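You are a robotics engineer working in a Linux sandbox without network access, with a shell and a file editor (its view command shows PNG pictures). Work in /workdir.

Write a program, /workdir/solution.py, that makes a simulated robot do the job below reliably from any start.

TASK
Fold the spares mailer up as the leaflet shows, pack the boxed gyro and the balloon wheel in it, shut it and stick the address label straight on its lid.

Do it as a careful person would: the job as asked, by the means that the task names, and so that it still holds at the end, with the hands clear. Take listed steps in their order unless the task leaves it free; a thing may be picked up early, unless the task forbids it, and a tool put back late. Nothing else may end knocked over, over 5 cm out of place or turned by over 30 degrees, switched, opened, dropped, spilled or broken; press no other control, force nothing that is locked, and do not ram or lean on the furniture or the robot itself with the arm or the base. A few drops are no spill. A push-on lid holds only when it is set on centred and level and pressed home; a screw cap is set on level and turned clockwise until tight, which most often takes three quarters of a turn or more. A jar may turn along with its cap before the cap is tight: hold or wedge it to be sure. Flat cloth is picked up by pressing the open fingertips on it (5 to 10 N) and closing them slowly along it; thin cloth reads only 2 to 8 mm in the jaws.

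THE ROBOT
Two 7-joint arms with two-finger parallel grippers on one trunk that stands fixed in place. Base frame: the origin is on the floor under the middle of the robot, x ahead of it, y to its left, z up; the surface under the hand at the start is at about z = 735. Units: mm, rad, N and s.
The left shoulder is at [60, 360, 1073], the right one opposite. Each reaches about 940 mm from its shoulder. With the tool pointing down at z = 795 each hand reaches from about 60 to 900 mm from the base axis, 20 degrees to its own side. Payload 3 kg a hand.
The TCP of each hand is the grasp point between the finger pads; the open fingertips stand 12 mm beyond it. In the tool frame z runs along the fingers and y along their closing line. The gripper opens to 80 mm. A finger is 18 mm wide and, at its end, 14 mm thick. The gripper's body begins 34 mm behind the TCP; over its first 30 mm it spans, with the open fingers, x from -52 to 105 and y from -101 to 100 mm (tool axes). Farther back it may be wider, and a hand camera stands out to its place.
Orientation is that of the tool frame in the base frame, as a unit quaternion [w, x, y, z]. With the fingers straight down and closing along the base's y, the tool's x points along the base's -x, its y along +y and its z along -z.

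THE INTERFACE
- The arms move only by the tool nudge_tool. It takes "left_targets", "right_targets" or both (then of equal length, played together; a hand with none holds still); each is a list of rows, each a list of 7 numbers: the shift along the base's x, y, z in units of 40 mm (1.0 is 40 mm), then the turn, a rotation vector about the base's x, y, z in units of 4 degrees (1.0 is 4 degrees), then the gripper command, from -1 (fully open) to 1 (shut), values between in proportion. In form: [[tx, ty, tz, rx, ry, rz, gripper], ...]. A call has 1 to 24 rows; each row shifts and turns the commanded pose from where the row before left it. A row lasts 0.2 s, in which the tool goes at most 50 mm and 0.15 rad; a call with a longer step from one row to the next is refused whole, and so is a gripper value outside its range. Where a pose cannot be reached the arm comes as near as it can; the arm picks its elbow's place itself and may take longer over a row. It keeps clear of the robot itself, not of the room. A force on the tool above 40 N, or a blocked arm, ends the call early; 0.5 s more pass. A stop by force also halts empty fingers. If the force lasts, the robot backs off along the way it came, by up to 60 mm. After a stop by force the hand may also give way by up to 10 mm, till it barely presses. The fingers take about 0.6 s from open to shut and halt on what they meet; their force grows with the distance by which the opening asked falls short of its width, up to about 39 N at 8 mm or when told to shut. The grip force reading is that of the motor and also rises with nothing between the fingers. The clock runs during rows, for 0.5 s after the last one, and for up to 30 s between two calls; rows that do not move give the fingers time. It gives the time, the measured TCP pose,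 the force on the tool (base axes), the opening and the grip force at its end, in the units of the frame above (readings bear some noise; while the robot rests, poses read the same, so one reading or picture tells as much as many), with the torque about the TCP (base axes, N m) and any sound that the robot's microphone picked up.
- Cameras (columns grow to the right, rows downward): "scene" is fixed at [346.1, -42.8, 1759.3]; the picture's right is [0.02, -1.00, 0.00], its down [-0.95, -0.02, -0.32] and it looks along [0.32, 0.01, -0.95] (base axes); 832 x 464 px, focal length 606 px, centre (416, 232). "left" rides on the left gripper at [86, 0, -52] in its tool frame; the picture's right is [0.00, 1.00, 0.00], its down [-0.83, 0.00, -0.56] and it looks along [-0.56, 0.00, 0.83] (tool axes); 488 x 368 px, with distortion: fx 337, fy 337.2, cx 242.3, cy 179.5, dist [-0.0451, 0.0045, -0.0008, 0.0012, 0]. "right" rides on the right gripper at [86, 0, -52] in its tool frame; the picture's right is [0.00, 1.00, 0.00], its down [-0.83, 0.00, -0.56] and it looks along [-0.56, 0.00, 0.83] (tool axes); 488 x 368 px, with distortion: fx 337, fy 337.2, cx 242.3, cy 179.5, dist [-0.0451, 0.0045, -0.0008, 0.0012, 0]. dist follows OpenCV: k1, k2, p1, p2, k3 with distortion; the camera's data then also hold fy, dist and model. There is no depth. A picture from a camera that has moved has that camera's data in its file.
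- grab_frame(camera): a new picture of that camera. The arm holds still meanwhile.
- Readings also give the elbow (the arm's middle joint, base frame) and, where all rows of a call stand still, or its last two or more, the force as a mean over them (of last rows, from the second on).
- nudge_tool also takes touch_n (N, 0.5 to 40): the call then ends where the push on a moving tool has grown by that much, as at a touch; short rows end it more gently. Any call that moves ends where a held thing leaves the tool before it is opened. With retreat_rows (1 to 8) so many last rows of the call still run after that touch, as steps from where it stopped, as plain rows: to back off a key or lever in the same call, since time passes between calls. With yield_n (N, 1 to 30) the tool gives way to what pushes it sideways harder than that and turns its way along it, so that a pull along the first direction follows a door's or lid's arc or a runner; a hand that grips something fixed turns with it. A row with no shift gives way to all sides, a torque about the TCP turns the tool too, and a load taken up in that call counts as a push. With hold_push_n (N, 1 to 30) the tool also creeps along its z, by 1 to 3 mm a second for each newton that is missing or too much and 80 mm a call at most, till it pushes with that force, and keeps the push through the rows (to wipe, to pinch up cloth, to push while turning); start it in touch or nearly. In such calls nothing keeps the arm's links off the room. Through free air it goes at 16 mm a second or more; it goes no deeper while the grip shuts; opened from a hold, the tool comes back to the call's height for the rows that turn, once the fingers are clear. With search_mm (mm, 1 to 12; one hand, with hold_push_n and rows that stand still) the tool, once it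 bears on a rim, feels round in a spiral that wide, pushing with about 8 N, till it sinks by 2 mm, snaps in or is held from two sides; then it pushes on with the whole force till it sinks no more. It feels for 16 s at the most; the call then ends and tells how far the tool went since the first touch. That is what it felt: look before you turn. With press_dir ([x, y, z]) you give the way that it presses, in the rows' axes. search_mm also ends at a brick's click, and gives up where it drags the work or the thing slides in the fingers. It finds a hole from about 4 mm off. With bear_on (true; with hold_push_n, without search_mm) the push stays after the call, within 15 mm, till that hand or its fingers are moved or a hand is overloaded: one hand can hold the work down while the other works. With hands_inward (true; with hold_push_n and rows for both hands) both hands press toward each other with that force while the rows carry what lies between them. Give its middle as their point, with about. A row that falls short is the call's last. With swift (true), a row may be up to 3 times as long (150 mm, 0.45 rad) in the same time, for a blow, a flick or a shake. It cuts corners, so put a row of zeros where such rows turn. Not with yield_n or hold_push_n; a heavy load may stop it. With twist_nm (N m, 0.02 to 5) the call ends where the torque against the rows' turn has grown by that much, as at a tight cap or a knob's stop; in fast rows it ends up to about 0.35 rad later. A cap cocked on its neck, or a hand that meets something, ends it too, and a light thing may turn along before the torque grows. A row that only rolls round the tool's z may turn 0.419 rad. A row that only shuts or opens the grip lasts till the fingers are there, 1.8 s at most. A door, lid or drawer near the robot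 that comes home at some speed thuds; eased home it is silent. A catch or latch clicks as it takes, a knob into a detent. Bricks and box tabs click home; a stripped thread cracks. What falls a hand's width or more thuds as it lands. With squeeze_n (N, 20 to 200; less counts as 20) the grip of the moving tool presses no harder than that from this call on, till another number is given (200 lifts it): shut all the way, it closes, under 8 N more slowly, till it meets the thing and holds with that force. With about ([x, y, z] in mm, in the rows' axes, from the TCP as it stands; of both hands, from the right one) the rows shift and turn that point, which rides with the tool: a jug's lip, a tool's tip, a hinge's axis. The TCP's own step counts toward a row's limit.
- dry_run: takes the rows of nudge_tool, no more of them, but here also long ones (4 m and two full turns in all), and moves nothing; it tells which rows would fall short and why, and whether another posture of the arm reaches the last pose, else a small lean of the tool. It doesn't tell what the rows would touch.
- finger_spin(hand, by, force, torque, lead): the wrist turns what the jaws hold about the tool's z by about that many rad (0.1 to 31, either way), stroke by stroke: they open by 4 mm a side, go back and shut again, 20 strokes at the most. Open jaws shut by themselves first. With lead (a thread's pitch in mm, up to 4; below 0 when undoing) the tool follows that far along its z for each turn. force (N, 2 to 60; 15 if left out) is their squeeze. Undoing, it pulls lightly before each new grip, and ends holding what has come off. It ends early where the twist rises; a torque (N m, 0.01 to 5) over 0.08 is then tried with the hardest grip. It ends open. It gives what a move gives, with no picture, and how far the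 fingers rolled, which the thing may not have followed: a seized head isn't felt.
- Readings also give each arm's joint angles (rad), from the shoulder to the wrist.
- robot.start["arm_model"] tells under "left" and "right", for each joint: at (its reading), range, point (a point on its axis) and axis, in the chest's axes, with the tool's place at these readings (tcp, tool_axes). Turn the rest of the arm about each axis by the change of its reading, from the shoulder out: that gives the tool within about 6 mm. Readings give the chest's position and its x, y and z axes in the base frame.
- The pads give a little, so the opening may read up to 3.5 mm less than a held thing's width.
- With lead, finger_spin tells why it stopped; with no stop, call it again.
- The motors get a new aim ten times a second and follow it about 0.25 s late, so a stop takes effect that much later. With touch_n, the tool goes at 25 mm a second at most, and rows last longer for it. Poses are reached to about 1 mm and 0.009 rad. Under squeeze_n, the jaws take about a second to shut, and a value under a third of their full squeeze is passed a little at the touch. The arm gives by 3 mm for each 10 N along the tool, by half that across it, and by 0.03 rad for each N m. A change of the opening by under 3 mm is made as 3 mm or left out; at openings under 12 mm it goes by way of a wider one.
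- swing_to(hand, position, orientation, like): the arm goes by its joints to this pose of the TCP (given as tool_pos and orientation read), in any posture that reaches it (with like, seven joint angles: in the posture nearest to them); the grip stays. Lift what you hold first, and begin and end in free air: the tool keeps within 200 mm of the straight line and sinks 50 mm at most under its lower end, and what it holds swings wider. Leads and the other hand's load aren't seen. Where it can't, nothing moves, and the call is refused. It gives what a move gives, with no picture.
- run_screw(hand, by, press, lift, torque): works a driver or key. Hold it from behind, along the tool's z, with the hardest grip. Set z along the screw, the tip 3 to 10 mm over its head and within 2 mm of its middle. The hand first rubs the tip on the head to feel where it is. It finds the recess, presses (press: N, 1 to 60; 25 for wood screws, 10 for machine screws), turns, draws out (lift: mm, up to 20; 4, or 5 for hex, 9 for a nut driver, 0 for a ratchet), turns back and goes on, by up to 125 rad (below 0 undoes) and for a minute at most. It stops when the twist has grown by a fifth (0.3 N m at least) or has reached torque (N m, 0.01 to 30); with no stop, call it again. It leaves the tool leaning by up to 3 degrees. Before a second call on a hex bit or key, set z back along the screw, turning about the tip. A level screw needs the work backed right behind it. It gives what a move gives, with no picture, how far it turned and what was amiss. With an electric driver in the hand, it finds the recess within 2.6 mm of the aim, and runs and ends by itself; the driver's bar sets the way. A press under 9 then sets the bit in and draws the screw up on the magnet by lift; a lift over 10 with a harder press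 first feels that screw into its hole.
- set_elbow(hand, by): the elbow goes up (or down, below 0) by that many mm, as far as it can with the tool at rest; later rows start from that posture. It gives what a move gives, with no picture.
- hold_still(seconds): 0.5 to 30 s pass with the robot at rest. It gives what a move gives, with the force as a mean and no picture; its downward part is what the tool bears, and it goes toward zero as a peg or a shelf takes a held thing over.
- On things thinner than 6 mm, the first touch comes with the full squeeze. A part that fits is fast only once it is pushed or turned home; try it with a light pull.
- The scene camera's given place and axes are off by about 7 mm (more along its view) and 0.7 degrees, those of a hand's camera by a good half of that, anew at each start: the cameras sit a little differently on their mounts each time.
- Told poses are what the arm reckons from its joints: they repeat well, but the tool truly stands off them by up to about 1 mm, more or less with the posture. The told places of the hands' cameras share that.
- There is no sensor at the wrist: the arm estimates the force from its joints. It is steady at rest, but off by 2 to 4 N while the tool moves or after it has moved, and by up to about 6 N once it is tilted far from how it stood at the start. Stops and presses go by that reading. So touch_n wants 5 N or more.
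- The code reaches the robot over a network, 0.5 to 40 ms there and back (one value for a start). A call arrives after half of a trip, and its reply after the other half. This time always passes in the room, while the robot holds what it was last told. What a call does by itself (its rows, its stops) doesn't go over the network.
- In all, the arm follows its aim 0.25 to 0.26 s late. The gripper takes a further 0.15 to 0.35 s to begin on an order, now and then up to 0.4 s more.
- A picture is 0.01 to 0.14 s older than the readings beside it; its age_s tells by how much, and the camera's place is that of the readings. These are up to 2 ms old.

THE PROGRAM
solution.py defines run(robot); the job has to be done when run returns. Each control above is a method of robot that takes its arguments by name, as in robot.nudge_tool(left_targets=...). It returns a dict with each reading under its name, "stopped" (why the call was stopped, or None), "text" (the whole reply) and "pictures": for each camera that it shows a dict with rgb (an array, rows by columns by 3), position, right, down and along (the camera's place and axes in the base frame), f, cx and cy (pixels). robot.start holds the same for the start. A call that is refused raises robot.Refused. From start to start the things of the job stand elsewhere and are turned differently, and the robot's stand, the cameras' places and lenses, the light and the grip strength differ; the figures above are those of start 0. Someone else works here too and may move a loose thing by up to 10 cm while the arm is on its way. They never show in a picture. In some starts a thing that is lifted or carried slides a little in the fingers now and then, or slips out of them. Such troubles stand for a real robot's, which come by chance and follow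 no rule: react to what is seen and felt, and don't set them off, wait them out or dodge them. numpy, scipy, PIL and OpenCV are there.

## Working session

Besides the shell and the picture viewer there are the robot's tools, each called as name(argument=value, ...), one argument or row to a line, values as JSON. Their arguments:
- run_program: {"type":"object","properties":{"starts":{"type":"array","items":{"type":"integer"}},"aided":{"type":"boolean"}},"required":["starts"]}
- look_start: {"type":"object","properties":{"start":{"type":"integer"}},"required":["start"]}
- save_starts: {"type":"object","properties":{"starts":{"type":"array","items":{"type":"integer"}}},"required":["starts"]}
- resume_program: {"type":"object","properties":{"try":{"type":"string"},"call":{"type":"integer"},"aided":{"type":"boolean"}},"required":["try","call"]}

Start 0 reads:
clock: 0.0
left_tool_pos: [480.2, 264.7, 1034.5]
left_orientation: [0.001, -0.001, 1.0, 0.001]
left_wrist_force: [0.0, 0.0, 0.0]
left_moment: [0.0, 0.0, 0.0]
left_gripper_width: 79.9
left_finger_force: 0.0
left_joint angles: [0.094, -0.309, 0.126, 2.503, 0.045, 0.944, 0.19]
left_elbow: [40.9, 351.1, 1399.1]
right_tool_pos: [566.8, -151.7, 1000.1]
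right_orientation: [0.0, 0.0, 1.0, 0.0]
right_wrist_force: [0.0, 0.0, 0.0]
right_moment: [0.0, 0.0, 0.0]
right_gripper_width: 79.9
right_finger_force: 0.0
right_joint angles: [0.298, 0.082, 0.093, 2.161, -0.009, 0.901, 0.396]
right_elbow: [161.0, -321.0, 1381.1]
chest position: [0.2, -0.1, 1073.1]
chest axes: [[1.0, 0.0, 0.0], [0.0, 1.0, 0.0], [0.0, 0.0, 1.0]]
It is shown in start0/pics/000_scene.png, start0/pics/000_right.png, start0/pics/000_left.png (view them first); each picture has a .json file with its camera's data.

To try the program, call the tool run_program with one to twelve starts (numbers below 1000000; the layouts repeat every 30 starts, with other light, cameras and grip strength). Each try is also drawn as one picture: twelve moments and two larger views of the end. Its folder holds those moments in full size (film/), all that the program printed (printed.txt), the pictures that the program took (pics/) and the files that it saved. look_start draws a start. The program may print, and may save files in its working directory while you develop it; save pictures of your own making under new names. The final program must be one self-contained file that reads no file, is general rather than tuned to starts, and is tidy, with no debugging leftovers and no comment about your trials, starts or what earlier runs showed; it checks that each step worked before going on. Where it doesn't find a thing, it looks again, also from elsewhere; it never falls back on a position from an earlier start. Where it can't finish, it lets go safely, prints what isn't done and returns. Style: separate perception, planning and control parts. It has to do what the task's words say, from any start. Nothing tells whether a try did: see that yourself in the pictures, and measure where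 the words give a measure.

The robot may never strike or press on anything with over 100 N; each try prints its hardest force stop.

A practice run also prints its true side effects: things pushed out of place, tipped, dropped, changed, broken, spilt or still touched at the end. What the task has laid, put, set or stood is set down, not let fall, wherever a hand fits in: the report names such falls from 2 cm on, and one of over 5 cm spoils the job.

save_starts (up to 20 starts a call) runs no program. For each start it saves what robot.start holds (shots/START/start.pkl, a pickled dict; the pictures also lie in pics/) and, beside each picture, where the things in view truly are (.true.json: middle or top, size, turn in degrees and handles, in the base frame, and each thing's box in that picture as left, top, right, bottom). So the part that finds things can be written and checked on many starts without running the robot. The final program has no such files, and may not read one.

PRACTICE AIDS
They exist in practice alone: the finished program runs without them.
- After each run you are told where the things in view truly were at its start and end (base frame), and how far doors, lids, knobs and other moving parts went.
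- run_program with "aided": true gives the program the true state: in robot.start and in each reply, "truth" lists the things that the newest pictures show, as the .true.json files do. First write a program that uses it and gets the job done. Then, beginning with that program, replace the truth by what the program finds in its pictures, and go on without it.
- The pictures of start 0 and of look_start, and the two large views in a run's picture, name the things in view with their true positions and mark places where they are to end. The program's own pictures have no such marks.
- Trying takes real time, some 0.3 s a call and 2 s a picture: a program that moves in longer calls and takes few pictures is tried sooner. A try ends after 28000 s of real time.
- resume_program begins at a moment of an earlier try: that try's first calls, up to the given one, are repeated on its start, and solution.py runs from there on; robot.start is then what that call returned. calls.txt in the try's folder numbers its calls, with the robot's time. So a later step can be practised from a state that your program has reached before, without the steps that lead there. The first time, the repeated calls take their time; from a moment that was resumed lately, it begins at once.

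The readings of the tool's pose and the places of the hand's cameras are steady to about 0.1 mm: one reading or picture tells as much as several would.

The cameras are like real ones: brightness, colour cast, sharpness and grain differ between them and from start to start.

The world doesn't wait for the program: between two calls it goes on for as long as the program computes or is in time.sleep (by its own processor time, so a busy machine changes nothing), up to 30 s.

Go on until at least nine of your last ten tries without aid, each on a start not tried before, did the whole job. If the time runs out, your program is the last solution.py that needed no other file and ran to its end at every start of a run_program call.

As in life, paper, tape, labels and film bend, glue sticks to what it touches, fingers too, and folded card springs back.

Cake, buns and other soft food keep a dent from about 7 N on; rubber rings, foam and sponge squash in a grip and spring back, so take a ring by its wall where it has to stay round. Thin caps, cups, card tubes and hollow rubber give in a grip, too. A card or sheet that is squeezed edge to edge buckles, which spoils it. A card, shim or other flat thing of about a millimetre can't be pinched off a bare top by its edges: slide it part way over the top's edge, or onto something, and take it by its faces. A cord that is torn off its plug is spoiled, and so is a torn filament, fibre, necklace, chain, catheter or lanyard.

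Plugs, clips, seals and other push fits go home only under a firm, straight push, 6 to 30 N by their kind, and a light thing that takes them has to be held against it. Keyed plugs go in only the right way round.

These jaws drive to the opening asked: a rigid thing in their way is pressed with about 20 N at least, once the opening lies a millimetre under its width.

```bash
cd /workdir; ls -laR . | head -50; cat start0/pics/*.json; nproc; free -g; python3 -c "import numpy, scipy, cv2, PIL; print(numpy.__version__, scipy.__version__, cv2.__version__, PIL.__version__)"; python3 --version
```

```text
.:
total 16
drwxr-xr-x  4 agent agent 4096 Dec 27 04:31 .
drwxr-xr-x 22 root  root  4096 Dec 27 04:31 ..
drwxr-xr-x  2 agent agent 4096 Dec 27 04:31 pics
drwxr-xr-x  3 agent agent 4096 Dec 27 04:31 start0

./pics:
total 8
drwxr-xr-x 2 agent agent 4096 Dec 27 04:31 .
drwxr-xr-x 4 agent agent 4096 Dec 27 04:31 ..

./start0:
total 12
drwxr-xr-x 3 agent agent 4096 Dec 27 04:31 .
drwxr-xr-x 4 agent agent 4096 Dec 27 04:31 ..
drwxr-xr-x 2 agent agent 4096 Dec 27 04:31 pics

./start0/pics:
total 988
drwxr-xr-x 2 agent agent   4096 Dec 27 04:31 .
drwxr-xr-x 3 agent agent   4096 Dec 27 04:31 ..
-rw-r--r-- 1 agent agent    272 Jan  1  1970 000_left.json
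-rw-r--r-- 1 agent agent 254850 Jan  1  1970 000_left.png
-rw-r--r-- 1 agent agent    273 Jan  1  1970 000_right.json
-rw-r--r-- 1 agent agent 252975 Jan  1  1970 000_right.png
-rw-r--r-- 1 agent agent    196 Jan  1  1970 000_scene.json
-rw-r--r-- 1 agent agent 476559 Jan  1  1970 000_scene.png
{"position": [394.1, 264.4, 1085.7], "right": [-0.0018, 1.0, 0.0011], "down": [0.8253, 0.0008, 0.5648], "along": [0.5648, 0.0018, -0.8253], "f": 337.0, "cx": 242.3, "cy": 179.5, "fy": 337.2, "dist": [-0.0451, 0.0045, -0.0008, 0.0012, 0], "model": "radial", "age_s": 0.053}{"position": [481.1, -151.4, 1052.0], "right": [0.0001, 1.0, 0.0004], "down": [0.8259, -0.0004, 0.5638], "along": [0.5638, 0.0003, -0.8259], "f": 337.0, "cx": 242.3, "cy": 179.5, "fy": 337.2, "dist": [-0.0451, 0.0045, -0.0008, 0.0012, 0], "model": "radial", "age_s": 0.028}{"position": [346.1, -42.8, 1759.3], "right": [0.0164, -0.9999, 0.0], "down": [-0.9458, -0.0155, -0.3244], "along": [0.3244, 0.0053, -0.9459], "f": 606.4, "cx": 416.0, "cy": 232.0, "age_s": 0.098}2
               total        used        free      shared  buff/cache   available
Mem:               3           0           3           0           0           3
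Swap:              0           0           0
2.3.5 1.16.1 4.12.0 12.3.0
Python 3.13.15
```

View /workdir/start0/pics/000_scene.png

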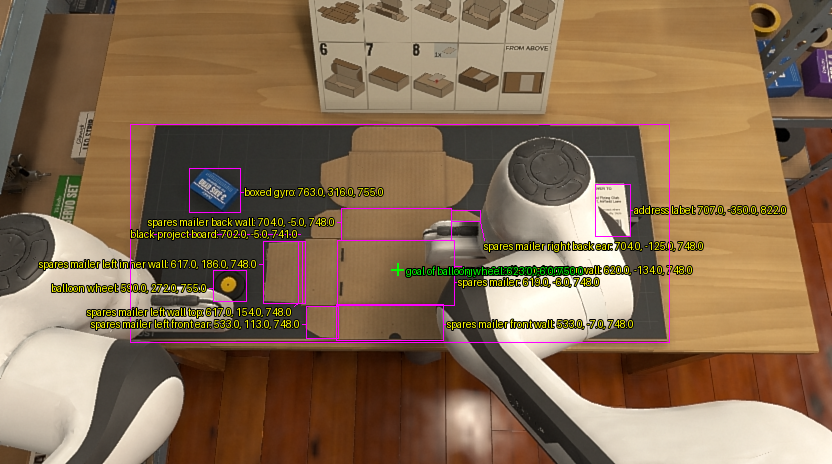

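View /workdir/start0/pics/000_right.png

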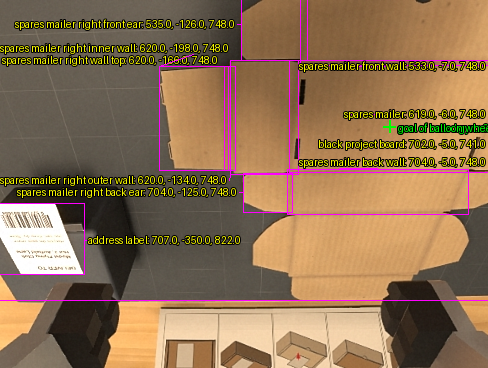

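View /workdir/start0/pics/000_left.png

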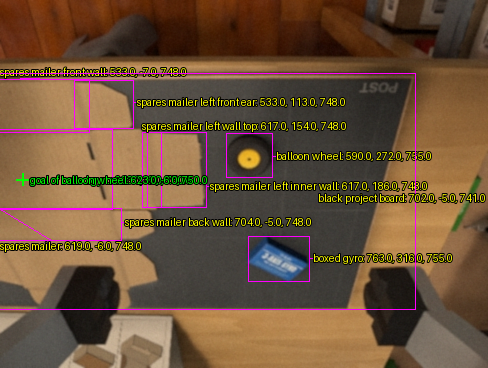

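save_starts(
  starts=[0,1,2,3,4,5,6,7,8,9],
)

```text
shots/0: start.pkl, pics/000_scene.true.json, pics/000_right.true.json, pics/000_left.true.json
shots/1: start.pkl, pics/000_scene.true.json, pics/000_right.true.json, pics/000_left.true.json
shots/2: start.pkl, pics/000_scene.true.json, pics/000_right.true.json, pics/000_left.true.json
shots/3: start.pkl, pics/000_scene.true.json, pics/000_right.true.json, pics/000_left.true.json
shots/4: start.pkl, pics/000_scene.true.json, pics/000_right.true.json, pics/000_left.true.json
shots/5: start.pkl, pics/000_scene.true.json, pics/000_right.true.json, pics/000_left.true.json
shots/6: start.pkl, pics/000_scene.true.json, pics/000_right.true.json, pics/000_left.true.json
shots/7: start.pkl, pics/000_scene.true.json, pics/000_right.true.json, pics/000_left.true.json
shots/8: start.pkl, pics/000_scene.true.json, pics/000_right.true.json, pics/000_left.true.json
shots/9: start.pkl, pics/000_scene.true.json, pics/000_right.true.json, pics/000_left.true.json
```

look_start(
  start=1,
)

```text
clock: 0.0
left_tool_pos: [626.3, 206.0, 1027.7]
left_orientation: [0.0, 0.0, 1.0, 0.0]
left_wrist_force: [0.0, 0.0, 0.0]
left_moment: [0.0, 0.0, 0.0]
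left_gripper_width: 80.0
left_finger_force: 0.0
left_joint angles: [0.19, 0.157, 0.079, 1.983, -0.016, 1.002, 0.276]
left_elbow: [187.0, 329.1, 1371.9]
right_tool_pos: [562.2, -322.1, 1069.8]
right_orientation: [0.001, 0.0, 1.0, 0.0]
right_wrist_force: [0.0, 0.0, 0.0]
right_moment: [0.0, 0.0, 0.0]
right_gripper_width: 80.0
right_finger_force: 0.0
right_joint angles: [0.014, -0.127, 0.059, 2.222, 0.009, 1.047, 0.07]
right_elbow: [100.9, -354.9, 1396.8]
chest position: [0.1, -0.0, 1073.0]
chest axes: [[1.0, 0.0, 0.0], [0.0, 1.0, 0.0], [0.0, 0.0, 1.0]]
pictures: runs/002_start1/pics/000_scene.png, runs/002_start1/pics/000_right.png, runs/002_start1/pics/000_left.png
```

```bash
cd /workdir; cat shots/0/pics/000_scene.true.json; echo; python3 -c "
import pickle
d=pickle.load(open('shots/0/start.pkl','rb'))
for k,v in d.items():
    if k=='pictures':
        for c,p in v.items(): print(c,{a:(b if a!='rgb' else b.shape) for a,b in p.items()})
    else: print(k,':',v)
"
```

```text
{"time_s": 0.0, "things": [{"name": "spares mailer", "centre": [619.0, -6.0, 748.0], "size": [196.0, 113.0, 3.0], "yaw": -90.0, "tilt": 0, "foot_top_z": [747.0, 750.0], "box": [337, 240, 454, 305]}, {"name": "boxed gyro", "centre": [763.0, 316.0, 755.0], "size": [75.0, 45.0, 17.0], "yaw": 56.0, "tilt": 0, "foot_top_z": [747.0, 764.0], "box": [189, 168, 240, 212]}, {"name": "spares mailer inside", "top": [623.0, -6.0, 750.0], "size": [152.0, 86.0], "yaw": -90.0}, {"name": "balloon wheel", "centre": [590.0, 272.0, 755.0], "size": [52.0, 52.0, 17.0], "yaw": -167.0, "tilt": 0, "foot_top_z": [747.0, 764.0], "box": [213, 270, 246, 301]}, {"name": "address label", "centre": [707.0, -350.0, 822.0], "size": [66.0, 90.0, 0.0], "yaw": -90.0, "tilt": 0, "foot_top_z": [821.0, 823.0], "box": [595, 184, 630, 236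]}, {"name": "spares mailer right front ear", "centre": [535.0, -126.0, 748.0], "handles": [[539.0, -146.0, 748.0]], "moves": "turns", "axis": [-1.0, -0.01, 0.0], "pivot": [533.0, -102.0, 748.0], "now": -0.0, "shut_open": [90.0, 0.0]}, {"name": "spares mailer right wall top", "centre": [620.0, -166.0, 748.0], "moves": "turns", "axis": [-1.0, -0.01, 0.0], "pivot": [620.0, -162.0, 748.0], "now": -0.0, "shut_open": [90.0, 0.0]}, {"name": "spares mailer right outer wall", "centre": [620.0, -134.0, 748.0], "moves": "turns", "axis": [-1.0, -0.01, 0.0], "pivot": [619.0, -104.0, 748.0], "now": 0.0, "shut_open": [90.0, 0.0], "box": [454, 266, 462, 273]}, {"name": "spares mailer right inner wall", "centre": [620.0, -198.0, 748.0], "handles": [[620.0, -218.0, 748.0]], "moves": "turns", "axis": [-1.0, -0.01, 0.0], "pivot": [620.0, -169.0, 748.0], "now": -0.0, "shut_open": [90.0, 0.0]}, {"name": "spares mailer right back ear", "centre": [704.0, -125.0, 748.0], "handles": [[700.0, -145.0, 748.0]], "moves": "turns", "axis": [-1.0, -0.01, 0.0], "pivot": [706.0, -100.0, 748.0], "now": 0.0, "shut_open": [90.0, 0.0], "box": [451, 210, 480, 221]}, {"name": "spares mailer front wall", "centre": [533.0, -7.0, 748.0], "moves": "turns", "axis": [-0.01, 1.0, 0.0], "pivot": [562.0, -6.0, 748.0], "now": 0.0, "shut_open": [90.0, 0.0], "box": [336, 304, 443, 340]}, {"name": "spares mailer back wall", "centre": [704.0, -5.0, 748.0], "moves": "turns", "axis": [0.01, -1.0, 0.0], "pivot": [675.0, -6.0, 748.0], "now": -0.0, "shut_open": [90.0, 0.0], "box": [341, 208, 451, 240]}, {"name": "spares mailer left inner wall", "centre": [617.0, 186.0, 748.0], "handles": [[617.0, 206.0, 748.0]], "moves": "turns", "axis": [1.0, 0.01, 0.0], "pivot": [617.0, 157.0, 748.0], "now": -0.0, "shut_open": [90.0, 0.0], "box":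 [263, 241, 302, 303]}, {"name": "black project board", "centre": [702.0, -5.0, 741.0], "size": [900.0, 400.0, 12.0], "yaw": -90.0, "tilt": 0, "foot_top_z": [735.0, 747.0], "box": [130, 124, 669, 342]}, {"name": "spares mailer left front ear", "centre": [533.0, 113.0, 748.0], "handles": [[537.0, 133.0, 748.0]], "moves": "turns", "axis": [1.0, 0.01, 0.0], "pivot": [532.0, 88.0, 748.0], "now": -0.0, "shut_open": [90.0, 0.0], "box": [306, 306, 338, 338]}, {"name": "spares mailer left wall top", "centre": [617.0, 154.0, 748.0], "moves": "turns", "axis": [1.0, 0.01, 0.0], "pivot": [617.0, 150.0, 748.0], "now": -0.0, "shut_open": [90.0, 0.0], "box": [298, 241, 305, 303]}]}
stopped : None
text : clock: 0.0
left_tool_pos: [480.2, 264.7, 1034.5]
left_orientation: [0.001, -0.001, 1.0, 0.001]
left_wrist_force: [0.0, 0.0, 0.0]
left_moment: [0.0, 0.0, 0.0]
left_gripper_width: 79.9
left_finger_force: 0.0
left_joint angles: [0.094, -0.309, 0.126, 2.503, 0.045, 0.944, 0.19]
left_elbow: [40.9, 351.1, 1399.1]
right_tool_pos: [566.8, -151.7, 1000.1]
right_orientation: [0.0, 0.0, 1.0, 0.0]
right_wrist_force: [0.0, 0.0, 0.0]
right_moment: [0.0, 0.0, 0.0]
right_gripper_width: 79.9
right_finger_force: 0.0
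right_joint angles: [0.298, 0.082, 0.093, 2.161, -0.009, 0.901, 0.396]
right_elbow: [161.0, -321.0, 1381.1]
chest position: [0.2, -0.1, 1073.1]
chest axes: [[1.0, 0.0, 0.0], [0.0, 1.0, 0.0], [0.0, 0.0, 1.0]]
clock : 0.0
left_tool_pos : [480.2, 264.7, 1034.5]
left_orientation : [0.001, -0.001, 1.0, 0.001]
left_wrist_force : [0.0, 0.0, 0.0]
left_moment : [0.0, 0.0, 0.0]
left_gripper_width : 79.9
left_finger_force : 0.0
left_joint angles : [0.094, -0.309, 0.126, 2.503, 0.045, 0.944, 0.19]
left_elbow : [40.9, 351.1, 1399.1]
right_tool_pos : [566.8, -151.7, 1000.1]
right_orientation : [0.0, 0.0, 1.0, 0.0]
right_wrist_force : [0.0, 0.0, 0.0]
right_moment : [0.0, 0.0, 0.0]
right_gripper_width : 79.9
right_finger_force : 0.0
right_joint angles : [0.298, 0.082, 0.093, 2.161, -0.009, 0.901, 0.396]
right_elbow : [161.0, -321.0, 1381.1]
chest position : [0.2, -0.1, 1073.1]
chest axes : [[1.0, 0.0, 0.0], [0.0, 1.0, 0.0], [0.0, 0.0, 1.0]]
scene {'position': array([ 346.1,  -42.8, 1759.3]), 'right': array([ 0.0164, -0.9999,  0.    ]), 'down': array([-0.9458, -0.0155, -0.3244]), 'along': array([ 0.3244,  0.0053, -0.9459]), 'f': 606.4, 'cx': 416.0, 'cy': 232.0, 'age_s': 0.098, 'rgb': (464, 832, 3)}
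right {'position': array([ 481.1, -151.4, 1052. ]), 'right': array([1.e-04, 1.e+00, 4.e-04]), 'down': array([ 8.259e-01, -4.000e-04,  5.638e-01]), 'along': array([ 5.638e-01,  3.000e-04, -8.259e-01]), 'f': 337.0, 'cx': 242.3, 'cy': 179.5, 'fy': 337.2, 'dist': array([-0.0451,  0.0045, -0.0008,  0.0012,  0.    ]), 'model': 'radial', 'age_s': 0.028, 'rgb': (368, 488, 3)}
left {'position': array([ 394.1,  264.4, 1085.7]), 'right': array([-0.0018,  1.    ,  0.0011]), 'down': array([8.253e-01, 8.000e-04, 5.648e-01]), 'along': array([ 0.5648,  0.0018, -0.8253]), 'f': 337.0, 'cx': 242.3, 'cy': 179.5, 'fy': 337.2, 'dist': array([-0.0451,  0.0045, -0.0008,  0.0012,  0.    ]), 'model': 'radial', 'age_s': 0.053, 'rgb': (368, 488, 3)}
arm_model : {'left': {'at': [0.0946, -0.30962, 0.12566, 2.5035, 0.04555, 0.94475, 0.18989], 'range': [[-2.86234, 2.86234], [-1.72788, 1.72788], [-2.86234, 2.86234], [0.10472, 3.03687], [-2.86234, 2.86234], [-0.57596, 3.12414], [-3.64774, 2.07694]], 'point': [[60.0, 360.0, 0.0], [60.0, 360.0, 0.0], [-35.8, 369.1, 301.0], [40.8, 351.4, 325.9], [393.4, 280.8, 168.1], [393.4, 280.8, 168.1], [480.0, 264.5, 61.2]], 'axis': [[0.0, 0.0, -1.0], [0.0945, 0.9955, 0.0], [0.3033, -0.0288, -0.9525], [0.2127, 0.9764, 0.0382], [-0.7969, 0.1507, 0.5851], [0.1867, 0.9824, 0.0012], [-0.0014, -0.001, 1.0]], 'slides': [False, False, False, False, False, False, False], 'tcp': [480.2, 264.6, -38.8], 'tool_axes': [[-1.0, -0.0022, -0.0014], [-0.0022, 1.0, 0.001], [0.0014, 0.001, -1.0]]}, 'right': {'at': [0.29897, 0.08168, 0.09215, 2.16054, -0.0089, 0.89972, 0.39619], 'range': [[-2.86234, 2.86234], [-1.72788, 1.72788], [-2.86234, 2.86234], [0.10472, 3.03687], [-2.86234, 2.86234], [-0.57596, 3.12414], [-3.64774, 2.07694]], 'point': [[60.0, -360.0, 0.0], [60.0, -360.0, 0.0], [84.6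, -352.4, 314.9], [160.6, -321.0, 308.3], [485.6, -185.7, 134.1], [485.6, -185.7, 134.1], [566.8, -151.7, 27.1]], 'axis': [[0.0, 0.0, 1.0], [-0.2945, 0.9556, 0.0], [0.0779, 0.024, 0.9967], [-0.3809, 0.9246, 0.0075], [0.7223, 0.3026, -0.6218], [-0.3861, 0.9225, 0.0005], [-0.0002, 0.0004, -1.0]], 'slides': [False, False, False, False, False, False, False], 'tcp': [566.8, -151.7, -72.9], 'tool_axes': [[-1.0, -0.0002, 0.0002], [-0.0002, 1.0, 0.0004], [-0.0002, 0.0004, -1.0]]}}
```

View /workdir/runs/002_start1/pics/000_scene.png

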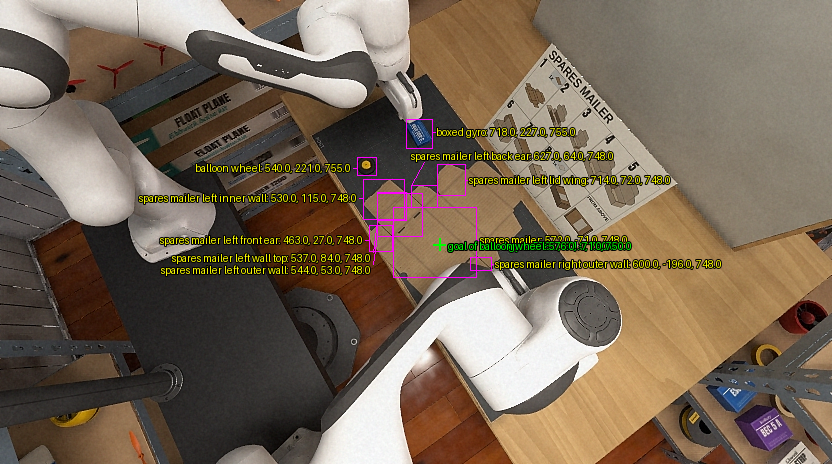

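save_starts(
  starts=[10,11,12,13,14,15,16,17,18,19],
)

```text
shots/10: start.pkl, pics/000_scene.true.json, pics/000_right.true.json, pics/000_left.true.json
shots/11: start.pkl, pics/000_scene.true.json, pics/000_right.true.json, pics/000_left.true.json
shots/12: start.pkl, pics/000_scene.true.json, pics/000_right.true.json, pics/000_left.true.json
shots/13: start.pkl, pics/000_scene.true.json, pics/000_right.true.json, pics/000_left.true.json
shots/14: start.pkl, pics/000_scene.true.json, pics/000_right.true.json, pics/000_left.true.json
shots/15: start.pkl, pics/000_scene.true.json, pics/000_right.true.json, pics/000_left.true.json
shots/16: start.pkl, pics/000_scene.true.json, pics/000_right.true.json, pics/000_left.true.json
shots/17: start.pkl, pics/000_scene.true.json, pics/000_right.true.json, pics/000_left.true.json
shots/18: start.pkl, pics/000_scene.true.json, pics/000_right.true.json, pics/000_left.true.json
shots/19: start.pkl, pics/000_scene.true.json, pics/000_right.true.json, pics/000_left.true.json
```

```bash
cd /workdir; mkdir -p tmp; cat > tools_mont.py <<'E'
import pickle,sys,numpy as np,cv2
ims=[]
for s in map(int,sys.argv[2:]):
    d=pickle.load(open(f'shots/{s}/start.pkl','rb'))
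    im=d['pictures']['scene']['rgb'][:,:,::-1].copy()
    cv2.putText(im,str(s),(10,30),0,1,(0,255,255),2)
    ims.append(im)
while len(ims)%2: ims.append(ims[0]*0)
cv2.imwrite(sys.argv[1],np.vstack([np.hstack(ims[i:i+2]) for i in range(0,len(ims),2)]))
E
python3 tools_mont.py tmp/m1.png 0 1 2 3 4 5; python3 tools_mont.py tmp/m2.png 6 7 8 9 10 11
python3 - <<'E'
import json,glob,pickle
for s in range(20):
    th={}
    for f in glob.glob(f'/workdir/shots/{s}/pics/*.true.json'):
        for t in json.load(open(f))['things']: th[t['name']]=t
    d=pickle.load(open(f'/workdir/shots/{s}/start.pkl','rb'))
    print(s,'cam',d['pictures']['scene']['position'],d['pictures']['scene']['f'],'chest',d['chest position'])
    for n in ['spares mailer','spares mailer inside','boxed gyro','balloon wheel','address label','black project board']:
        t=th.get(n)
        if t: print('    ',n,t.get('centre',t.get('top')),t['size'],t['yaw'])
    print('   others',[n for n in th if not n.startswith('spares') and n not in ['boxed gyro','balloon wheel','address label','black project board']])
E
```

```text
0 cam [ 346.1  -42.8 1759.3] 606.4 chest [0.2, -0.1, 1073.1]
     spares mailer [619.0, -6.0, 748.0] [196.0, 113.0, 3.0] -90.0
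     spares mailer inside [623.0, -6.0, 750.0] [152.0, 86.0] -90.0
     boxed gyro [763.0, 316.0, 755.0] [75.0, 45.0, 17.0] 56.0
     balloon wheel [590.0, 272.0, 755.0] [52.0, 52.0, 17.0] -167.0
     address label [707.0, -350.0, 822.0] [66.0, 90.0, 0.0] -90.0
     black project board [702.0, -5.0, 741.0] [900.0, 400.0, 12.0] -90.0
   others []
1 cam [ 385.5 -244.3 1761.5] 391.3 chest [0.1, -0.0, 1073.0]
     spares mailer [572.0, -71.0, 748.0] [196.0, 113.0, 3.0] -77.0
     spares mailer inside [576.0, -71.0, 750.0] [152.0, 86.0] -77.0
     boxed gyro [718.0, 227.0, 755.0] [75.0, 45.0, 17.0] 85.0
     balloon wheel [540.0, 221.0, 755.0] [52.0, 52.0, 17.0] 95.0
     address label [649.0, -402.0, 822.0] [66.0, 90.0, 0.0] -91.0
   others ['label feeder']
2 cam [ 442.1 -223.7 1771.6] 389.0 chest [0.0, 0.0, 1073.0]
     spares mailer [567.0, -22.0, 748.0] [196.0, 113.0, 3.0] -91.0
     spares mailer inside [571.0, -22.0, 750.0] [152.0, 86.0] -91.0
     boxed gyro [705.0, 305.0, 755.0] [75.0, 45.0, 17.0] -109.0
     balloon wheel [539.0, 233.0, 755.0] [52.0, 52.0, 17.0] 86.0
     address label [650.0, -368.0, 822.0] [66.0, 90.0, 0.0] -91.0
   others ['label feeder']
3 cam [ 251.1 -147.1 1754.9] 593.8 chest [-0.0, -0.0, 1073.0]
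     spares mailer [567.0, -144.0, 748.0] [196.0, 113.0, 3.0] -91.0
     spares mailer inside [571.0, -144.0, 750.0] [152.0, 86.0] -91.0
     boxed gyro [694.0, 160.0, 755.0] [75.0, 45.0, 17.0] -83.0
     balloon wheel [554.0, 188.0, 755.0] [52.0, 52.0, 17.0] -4.0
     address label [648.0, -490.0, 822.0] [66.0, 90.0, 0.0] -91.0
   others []
4 cam [   86.3 -1035.7  1556.4] 637.4 chest [0.0, 0.1, 1073.2]
     spares mailer [572.0, -120.0, 748.0] [196.0, 113.0, 3.0] -90.0
     spares mailer inside [576.0, -120.0, 750.0] [152.0, 86.0] -90.0
     boxed gyro [691.0, 137.0, 755.0] [75.0, 45.0, 17.0] -103.0
     balloon wheel [607.0, 246.0, 755.0] [52.0, 52.0, 17.0] -101.0
     address label [658.0, -465.0, 822.0] [66.0, 90.0, 0.0] -90.0
     black project board [655.0, -120.0, 741.0] [900.0, 400.0, 12.0] -90.0
   others ['label feeder']
5 cam [ 410.3 -225.3 1783.4] 486.2 chest [0.0, 0.1, 1073.3]
     spares mailer [569.0, 26.0, 748.0] [196.0, 113.0, 3.0] -90.0
     spares mailer inside [573.0, 26.0, 750.0] [152.0, 86.0] -90.0
     boxed gyro [691.0, 300.0, 755.0] [75.0, 45.0, 17.0] 54.0
     balloon wheel [541.0, 395.0, 755.0] [52.0, 52.0, 17.0] -177.0
     address label [653.0, -319.0, 822.0] [66.0, 90.0, 0.0] -90.0
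   others ['label feeder']
6 cam [ 100.4 -187.8 2096.8] 637.4 chest [0.1, 0.0, 1073.0]
     spares mailer [572.0, -120.0, 748.0] [196.0, 113.0, 3.0] -90.0
     spares mailer inside [576.0, -120.0, 750.0] [152.0, 86.0] -90.0
     boxed gyro [692.0, 196.0, 755.0] [75.0, 45.0, 17.0] 37.0
     balloon wheel [517.0, 231.0, 755.0] [52.0, 52.0, 17.0] -177.0
     address label [658.0, -465.0, 822.0] [66.0, 90.0, 0.0] -90.0
     black project board [655.0, -120.0, 741.0] [900.0, 400.0, 12.0] -90.0
   others []
7 cam [ 406.  -258.7 1766.4] 418.1 chest [0.1, -0.0, 1073.0]
     spares mailer [561.0, -114.0, 748.0] [196.0, 113.0, 3.0] -90.0
     spares mailer inside [565.0, -114.0, 750.0] [152.0, 86.0] -90.0
     boxed gyro [707.0, 183.0, 755.0] [75.0, 45.0, 17.0] -75.0
     balloon wheel [552.0, 171.0, 755.0] [52.0, 52.0, 17.0] -55.0
     address label [649.0, -459.0, 822.0] [66.0, 90.0, 0.0] -90.0
   others []
8 cam [ 461.7 -161.1 1776.3] 408.3 chest [-0.1, -0.1, 1073.1]
     spares mailer [573.0, -46.0, 748.0] [196.0, 113.0, 3.0] -90.0
     spares mailer inside [577.0, -46.0, 750.0] [152.0, 86.0] -90.0
     boxed gyro [716.0, 206.0, 755.0] [75.0, 45.0, 17.0] -113.0
     balloon wheel [619.0, 309.0, 755.0] [52.0, 52.0, 17.0] 16.0
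     address label [659.0, -391.0, 822.0] [66.0, 90.0, 0.0] -90.0
   others ['label feeder']
9 cam [ 447.4  184.7 1803.4] 493.4 chest [-0.0, -0.1, 1072.8]
     spares mailer [572.0, 80.0, 748.0] [196.0, 113.0, 3.0] -90.0
     spares mailer inside [576.0, 80.0, 750.0] [152.0, 86.0] -90.0
     boxed gyro [706.0, 459.0, 755.0] [75.0, 45.0, 17.0] 77.0
     balloon wheel [667.0, 334.0, 755.0] [52.0, 52.0, 17.0] 144.0
     address label [658.0, -265.0, 822.0] [66.0, 90.0, 0.0] -90.0
   others ['label feeder']
10 cam [ 393.8   89.4 1778.4] 538.9 chest [0.0, -0.3, 1072.9]
     spares mailer [569.0, -21.0, 748.0] [196.0, 113.0, 3.0] -90.0
     spares mailer inside [573.0, -21.0, 750.0] [152.0, 86.0] -90.0
     boxed gyro [717.0, 258.0, 755.0] [75.0, 45.0, 17.0] -135.0
     balloon wheel [678.0, 359.0, 755.0] [52.0, 52.0, 17.0] 7.0
     address label [653.0, -366.0, 822.0] [66.0, 90.0, 0.0] -90.0
   others ['label feeder']
11 cam [ 420.1 -130.5 1796.9] 458.6 chest [0.0, -0.2, 1073.0]
     spares mailer [565.0, -52.0, 748.0] [196.0, 113.0, 3.0] -89.0
     spares mailer inside [569.0, -52.0, 750.0] [152.0, 86.0] -89.0
     boxed gyro [722.0, 215.0, 755.0] [75.0, 45.0, 17.0] 144.0
     balloon wheel [573.0, 301.0, 755.0] [52.0, 52.0, 17.0] -17.0
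     address label [655.0, -396.0, 822.0] [66.0, 90.0, 0.0] -89.0
   others []
12 cam [ 406.6 -220.1 1801.7] 388.6 chest [-0.1, 0.0, 1072.9]
     spares mailer [561.0, -74.0, 748.0] [196.0, 113.0, 3.0] -90.0
     spares mailer inside [565.0, -74.0, 750.0] [152.0, 86.0] -90.0
     boxed gyro [698.0, 294.0, 755.0] [75.0, 45.0, 17.0] -172.0
     balloon wheel [502.0, 265.0, 755.0] [52.0, 52.0, 17.0] 32.0
     address label [649.0, -418.0, 822.0] [66.0, 90.0, 0.0] -90.0
   others ['label feeder']
13 cam [ 433.5  -26.2 1786.5] 545.3 chest [0.1, -0.0, 1073.0]
     spares mailer [567.0, -55.0, 748.0] [196.0, 113.0, 3.0] -90.0
     spares mailer inside [571.0, -55.0, 750.0] [152.0, 86.0] -90.0
     boxed gyro [726.0, 163.0, 755.0] [75.0, 45.0, 17.0] 7.0
     balloon wheel [681.0, 299.0, 755.0] [52.0, 52.0, 17.0] -44.0
     address label [656.0, -400.0, 822.0] [66.0, 90.0, 0.0] -90.0
   others ['label feeder']
14 cam [ 444.9 -115.1 1803.4] 530.8 chest [0.1, 0.1, 1072.8]
     spares mailer [565.0, -51.0, 748.0] [196.0, 113.0, 3.0] -90.0
     spares mailer inside [569.0, -51.0, 750.0] [152.0, 86.0] -90.0
     boxed gyro [714.0, 243.0, 755.0] [75.0, 45.0, 17.0] -16.0
     balloon wheel [675.0, 346.0, 755.0] [52.0, 52.0, 17.0] 134.0
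     address label [648.0, -397.0, 822.0] [66.0, 90.0, 0.0] -90.0
   others ['label feeder']
15 cam [ 436.8 -171.9 1784.4] 438.5 chest [-0.1, 0.0, 1073.1]
     spares mailer [616.0, -11.0, 748.0] [196.0, 113.0, 3.0] -90.0
     spares mailer inside [620.0, -11.0, 750.0] [152.0, 86.0] -90.0
     boxed gyro [742.0, 265.0, 755.0] [75.0, 45.0, 17.0] 47.0
     balloon wheel [542.0, 259.0, 755.0] [52.0, 52.0, 17.0] -130.0
     address label [705.0, -355.0, 822.0] [66.0, 90.0, 0.0] -90.0
   others ['label feeder']
16 cam [ 257.  -211.9 1752.1] 637.4 chest [0.1, 0.0, 1072.9]
     spares mailer [563.0, -77.0, 748.0] [196.0, 113.0, 3.0] -90.0
     spares mailer inside [567.0, -77.0, 750.0] [152.0, 86.0] -90.0
     boxed gyro [711.0, 216.0, 755.0] [75.0, 45.0, 17.0] 14.0
     balloon wheel [528.0, 226.0, 755.0] [52.0, 52.0, 17.0] -90.0
     address label [650.0, -422.0, 822.0] [66.0, 90.0, 0.0] -90.0
   others ['label feeder']
17 cam [ 370.1 -150.7 1769.4] 596.2 chest [0.0, 0.2, 1072.9]
     spares mailer [561.0, 28.0, 748.0] [196.0, 113.0, 3.0] -90.0
     spares mailer inside [565.0, 28.0, 750.0] [152.0, 86.0] -90.0
     boxed gyro [693.0, 280.0, 755.0] [75.0, 45.0, 17.0] 85.0
     balloon wheel [582.0, 404.0, 755.0] [52.0, 52.0, 17.0] 117.0
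     address label [649.0, -316.0, 822.0] [66.0, 90.0, 0.0] -90.0
   others ['label feeder']
18 cam [ 455.5  -20.2 1818.6] 566.6 chest [-0.1, -0.0, 1073.0]
     spares mailer [610.0, 18.0, 748.0] [196.0, 113.0, 3.0] -89.0
     spares mailer inside [614.0, 18.0, 750.0] [152.0, 86.0] -89.0
     boxed gyro [754.0, 418.0, 755.0] [75.0, 45.0, 17.0] -148.0
     balloon wheel [584.0, 296.0, 755.0] [52.0, 52.0, 17.0] 83.0
     address label [700.0, -326.0, 822.0] [66.0, 90.0, 0.0] -89.0
   others ['label feeder']
19 cam [ 417.3   -8.8 1809.6] 556.5 chest [-0.1, 0.2, 1073.0]
     spares mailer [565.0, 96.0, 748.0] [196.0, 113.0, 3.0] -90.0
     spares mailer inside [569.0, 96.0, 750.0] [152.0, 86.0] -90.0
     boxed gyro [705.0, 483.0, 755.0] [75.0, 45.0, 17.0] 29.0
     balloon wheel [533.0, 445.0, 755.0] [52.0, 52.0, 17.0] 42.0
     address label [650.0, -250.0, 822.0] [66.0, 90.0, 0.0] -90.0
     black project board [648.0, 95.0, 741.0] [900.0, 400.0, 12.0] -90.0
   others ['label feeder']
```

View /workdir/tmp/m1.png

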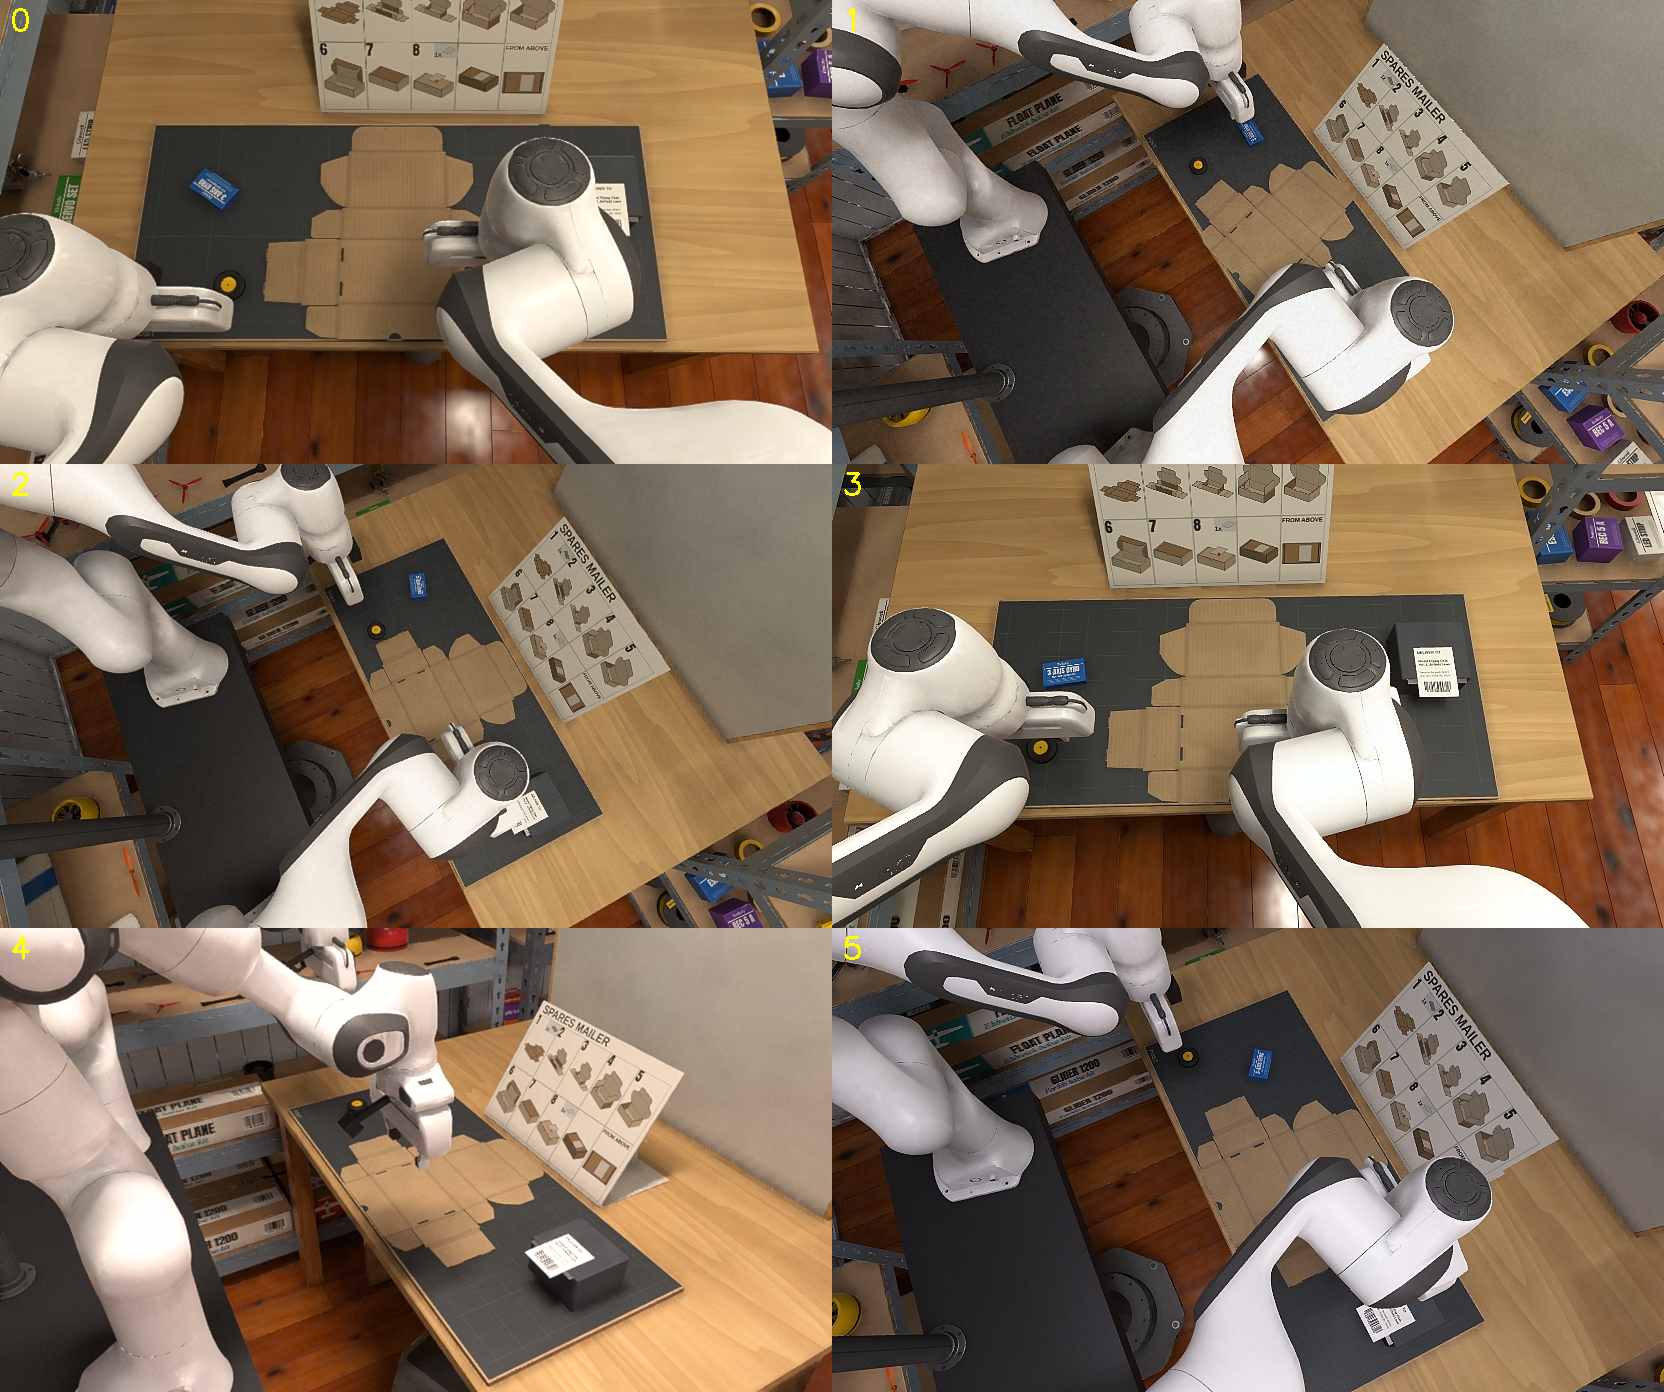

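View /workdir/tmp/m2.png

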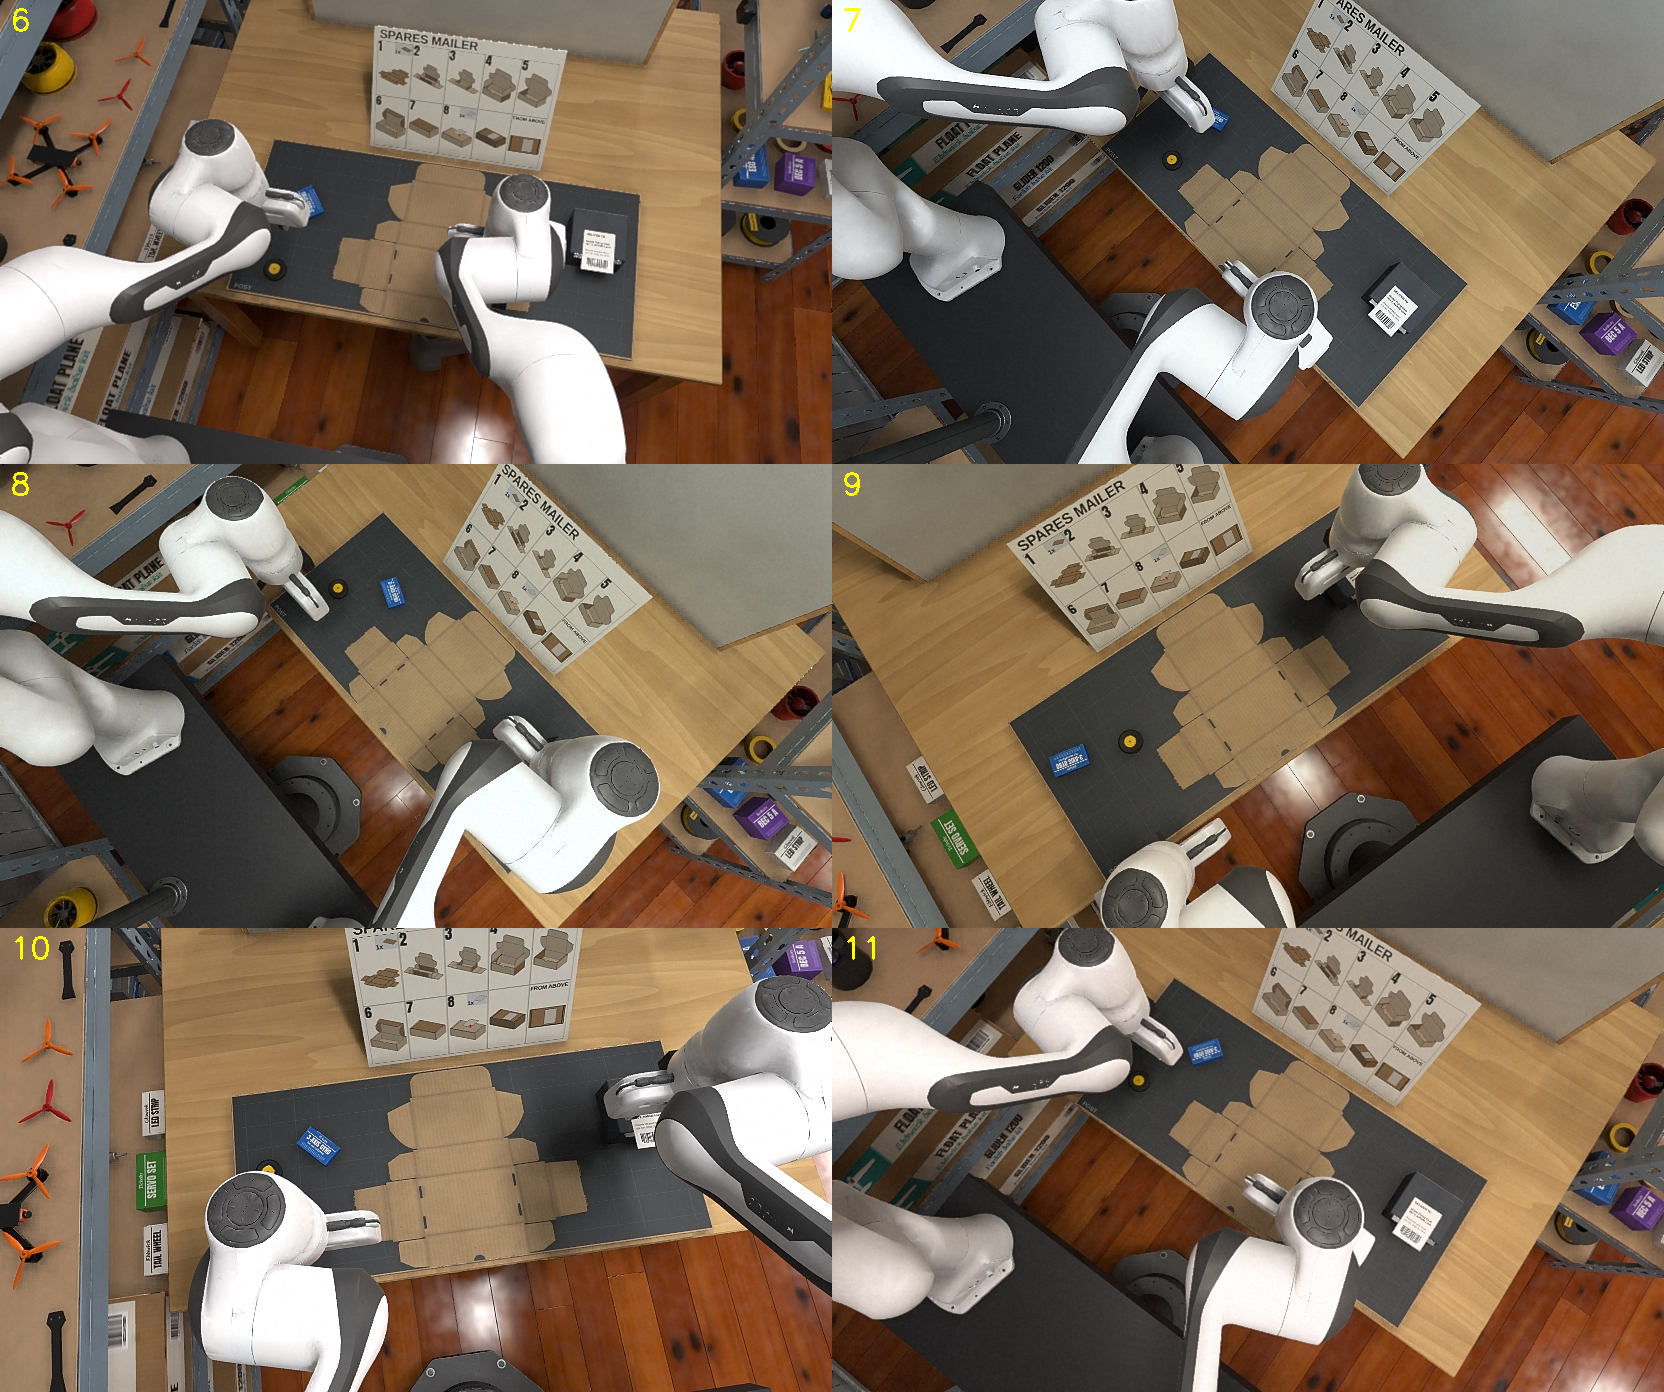

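save_starts(
  starts=[20,21,22,23,24,25,26,27,28,29],
)

```text
shots/20: start.pkl, pics/000_scene.true.json, pics/000_right.true.json, pics/000_left.true.json
shots/21: start.pkl, pics/000_scene.true.json, pics/000_right.true.json, pics/000_left.true.json
shots/22: start.pkl, pics/000_scene.true.json, pics/000_right.true.json, pics/000_left.true.json
shots/23: start.pkl, pics/000_scene.true.json, pics/000_right.true.json, pics/000_left.true.json
shots/24: start.pkl, pics/000_scene.true.json, pics/000_right.true.json, pics/000_left.true.json
shots/25: start.pkl, pics/000_scene.true.json, pics/000_right.true.json, pics/000_left.true.json
shots/26: start.pkl, pics/000_scene.true.json, pics/000_right.true.json, pics/000_left.true.json
shots/27: start.pkl, pics/000_scene.true.json, pics/000_right.true.json, pics/000_left.true.json
shots/28: start.pkl, pics/000_scene.true.json, pics/000_right.true.json, pics/000_left.true.json
shots/29: start.pkl, pics/000_scene.true.json, pics/000_right.true.json, pics/000_left.true.json
```

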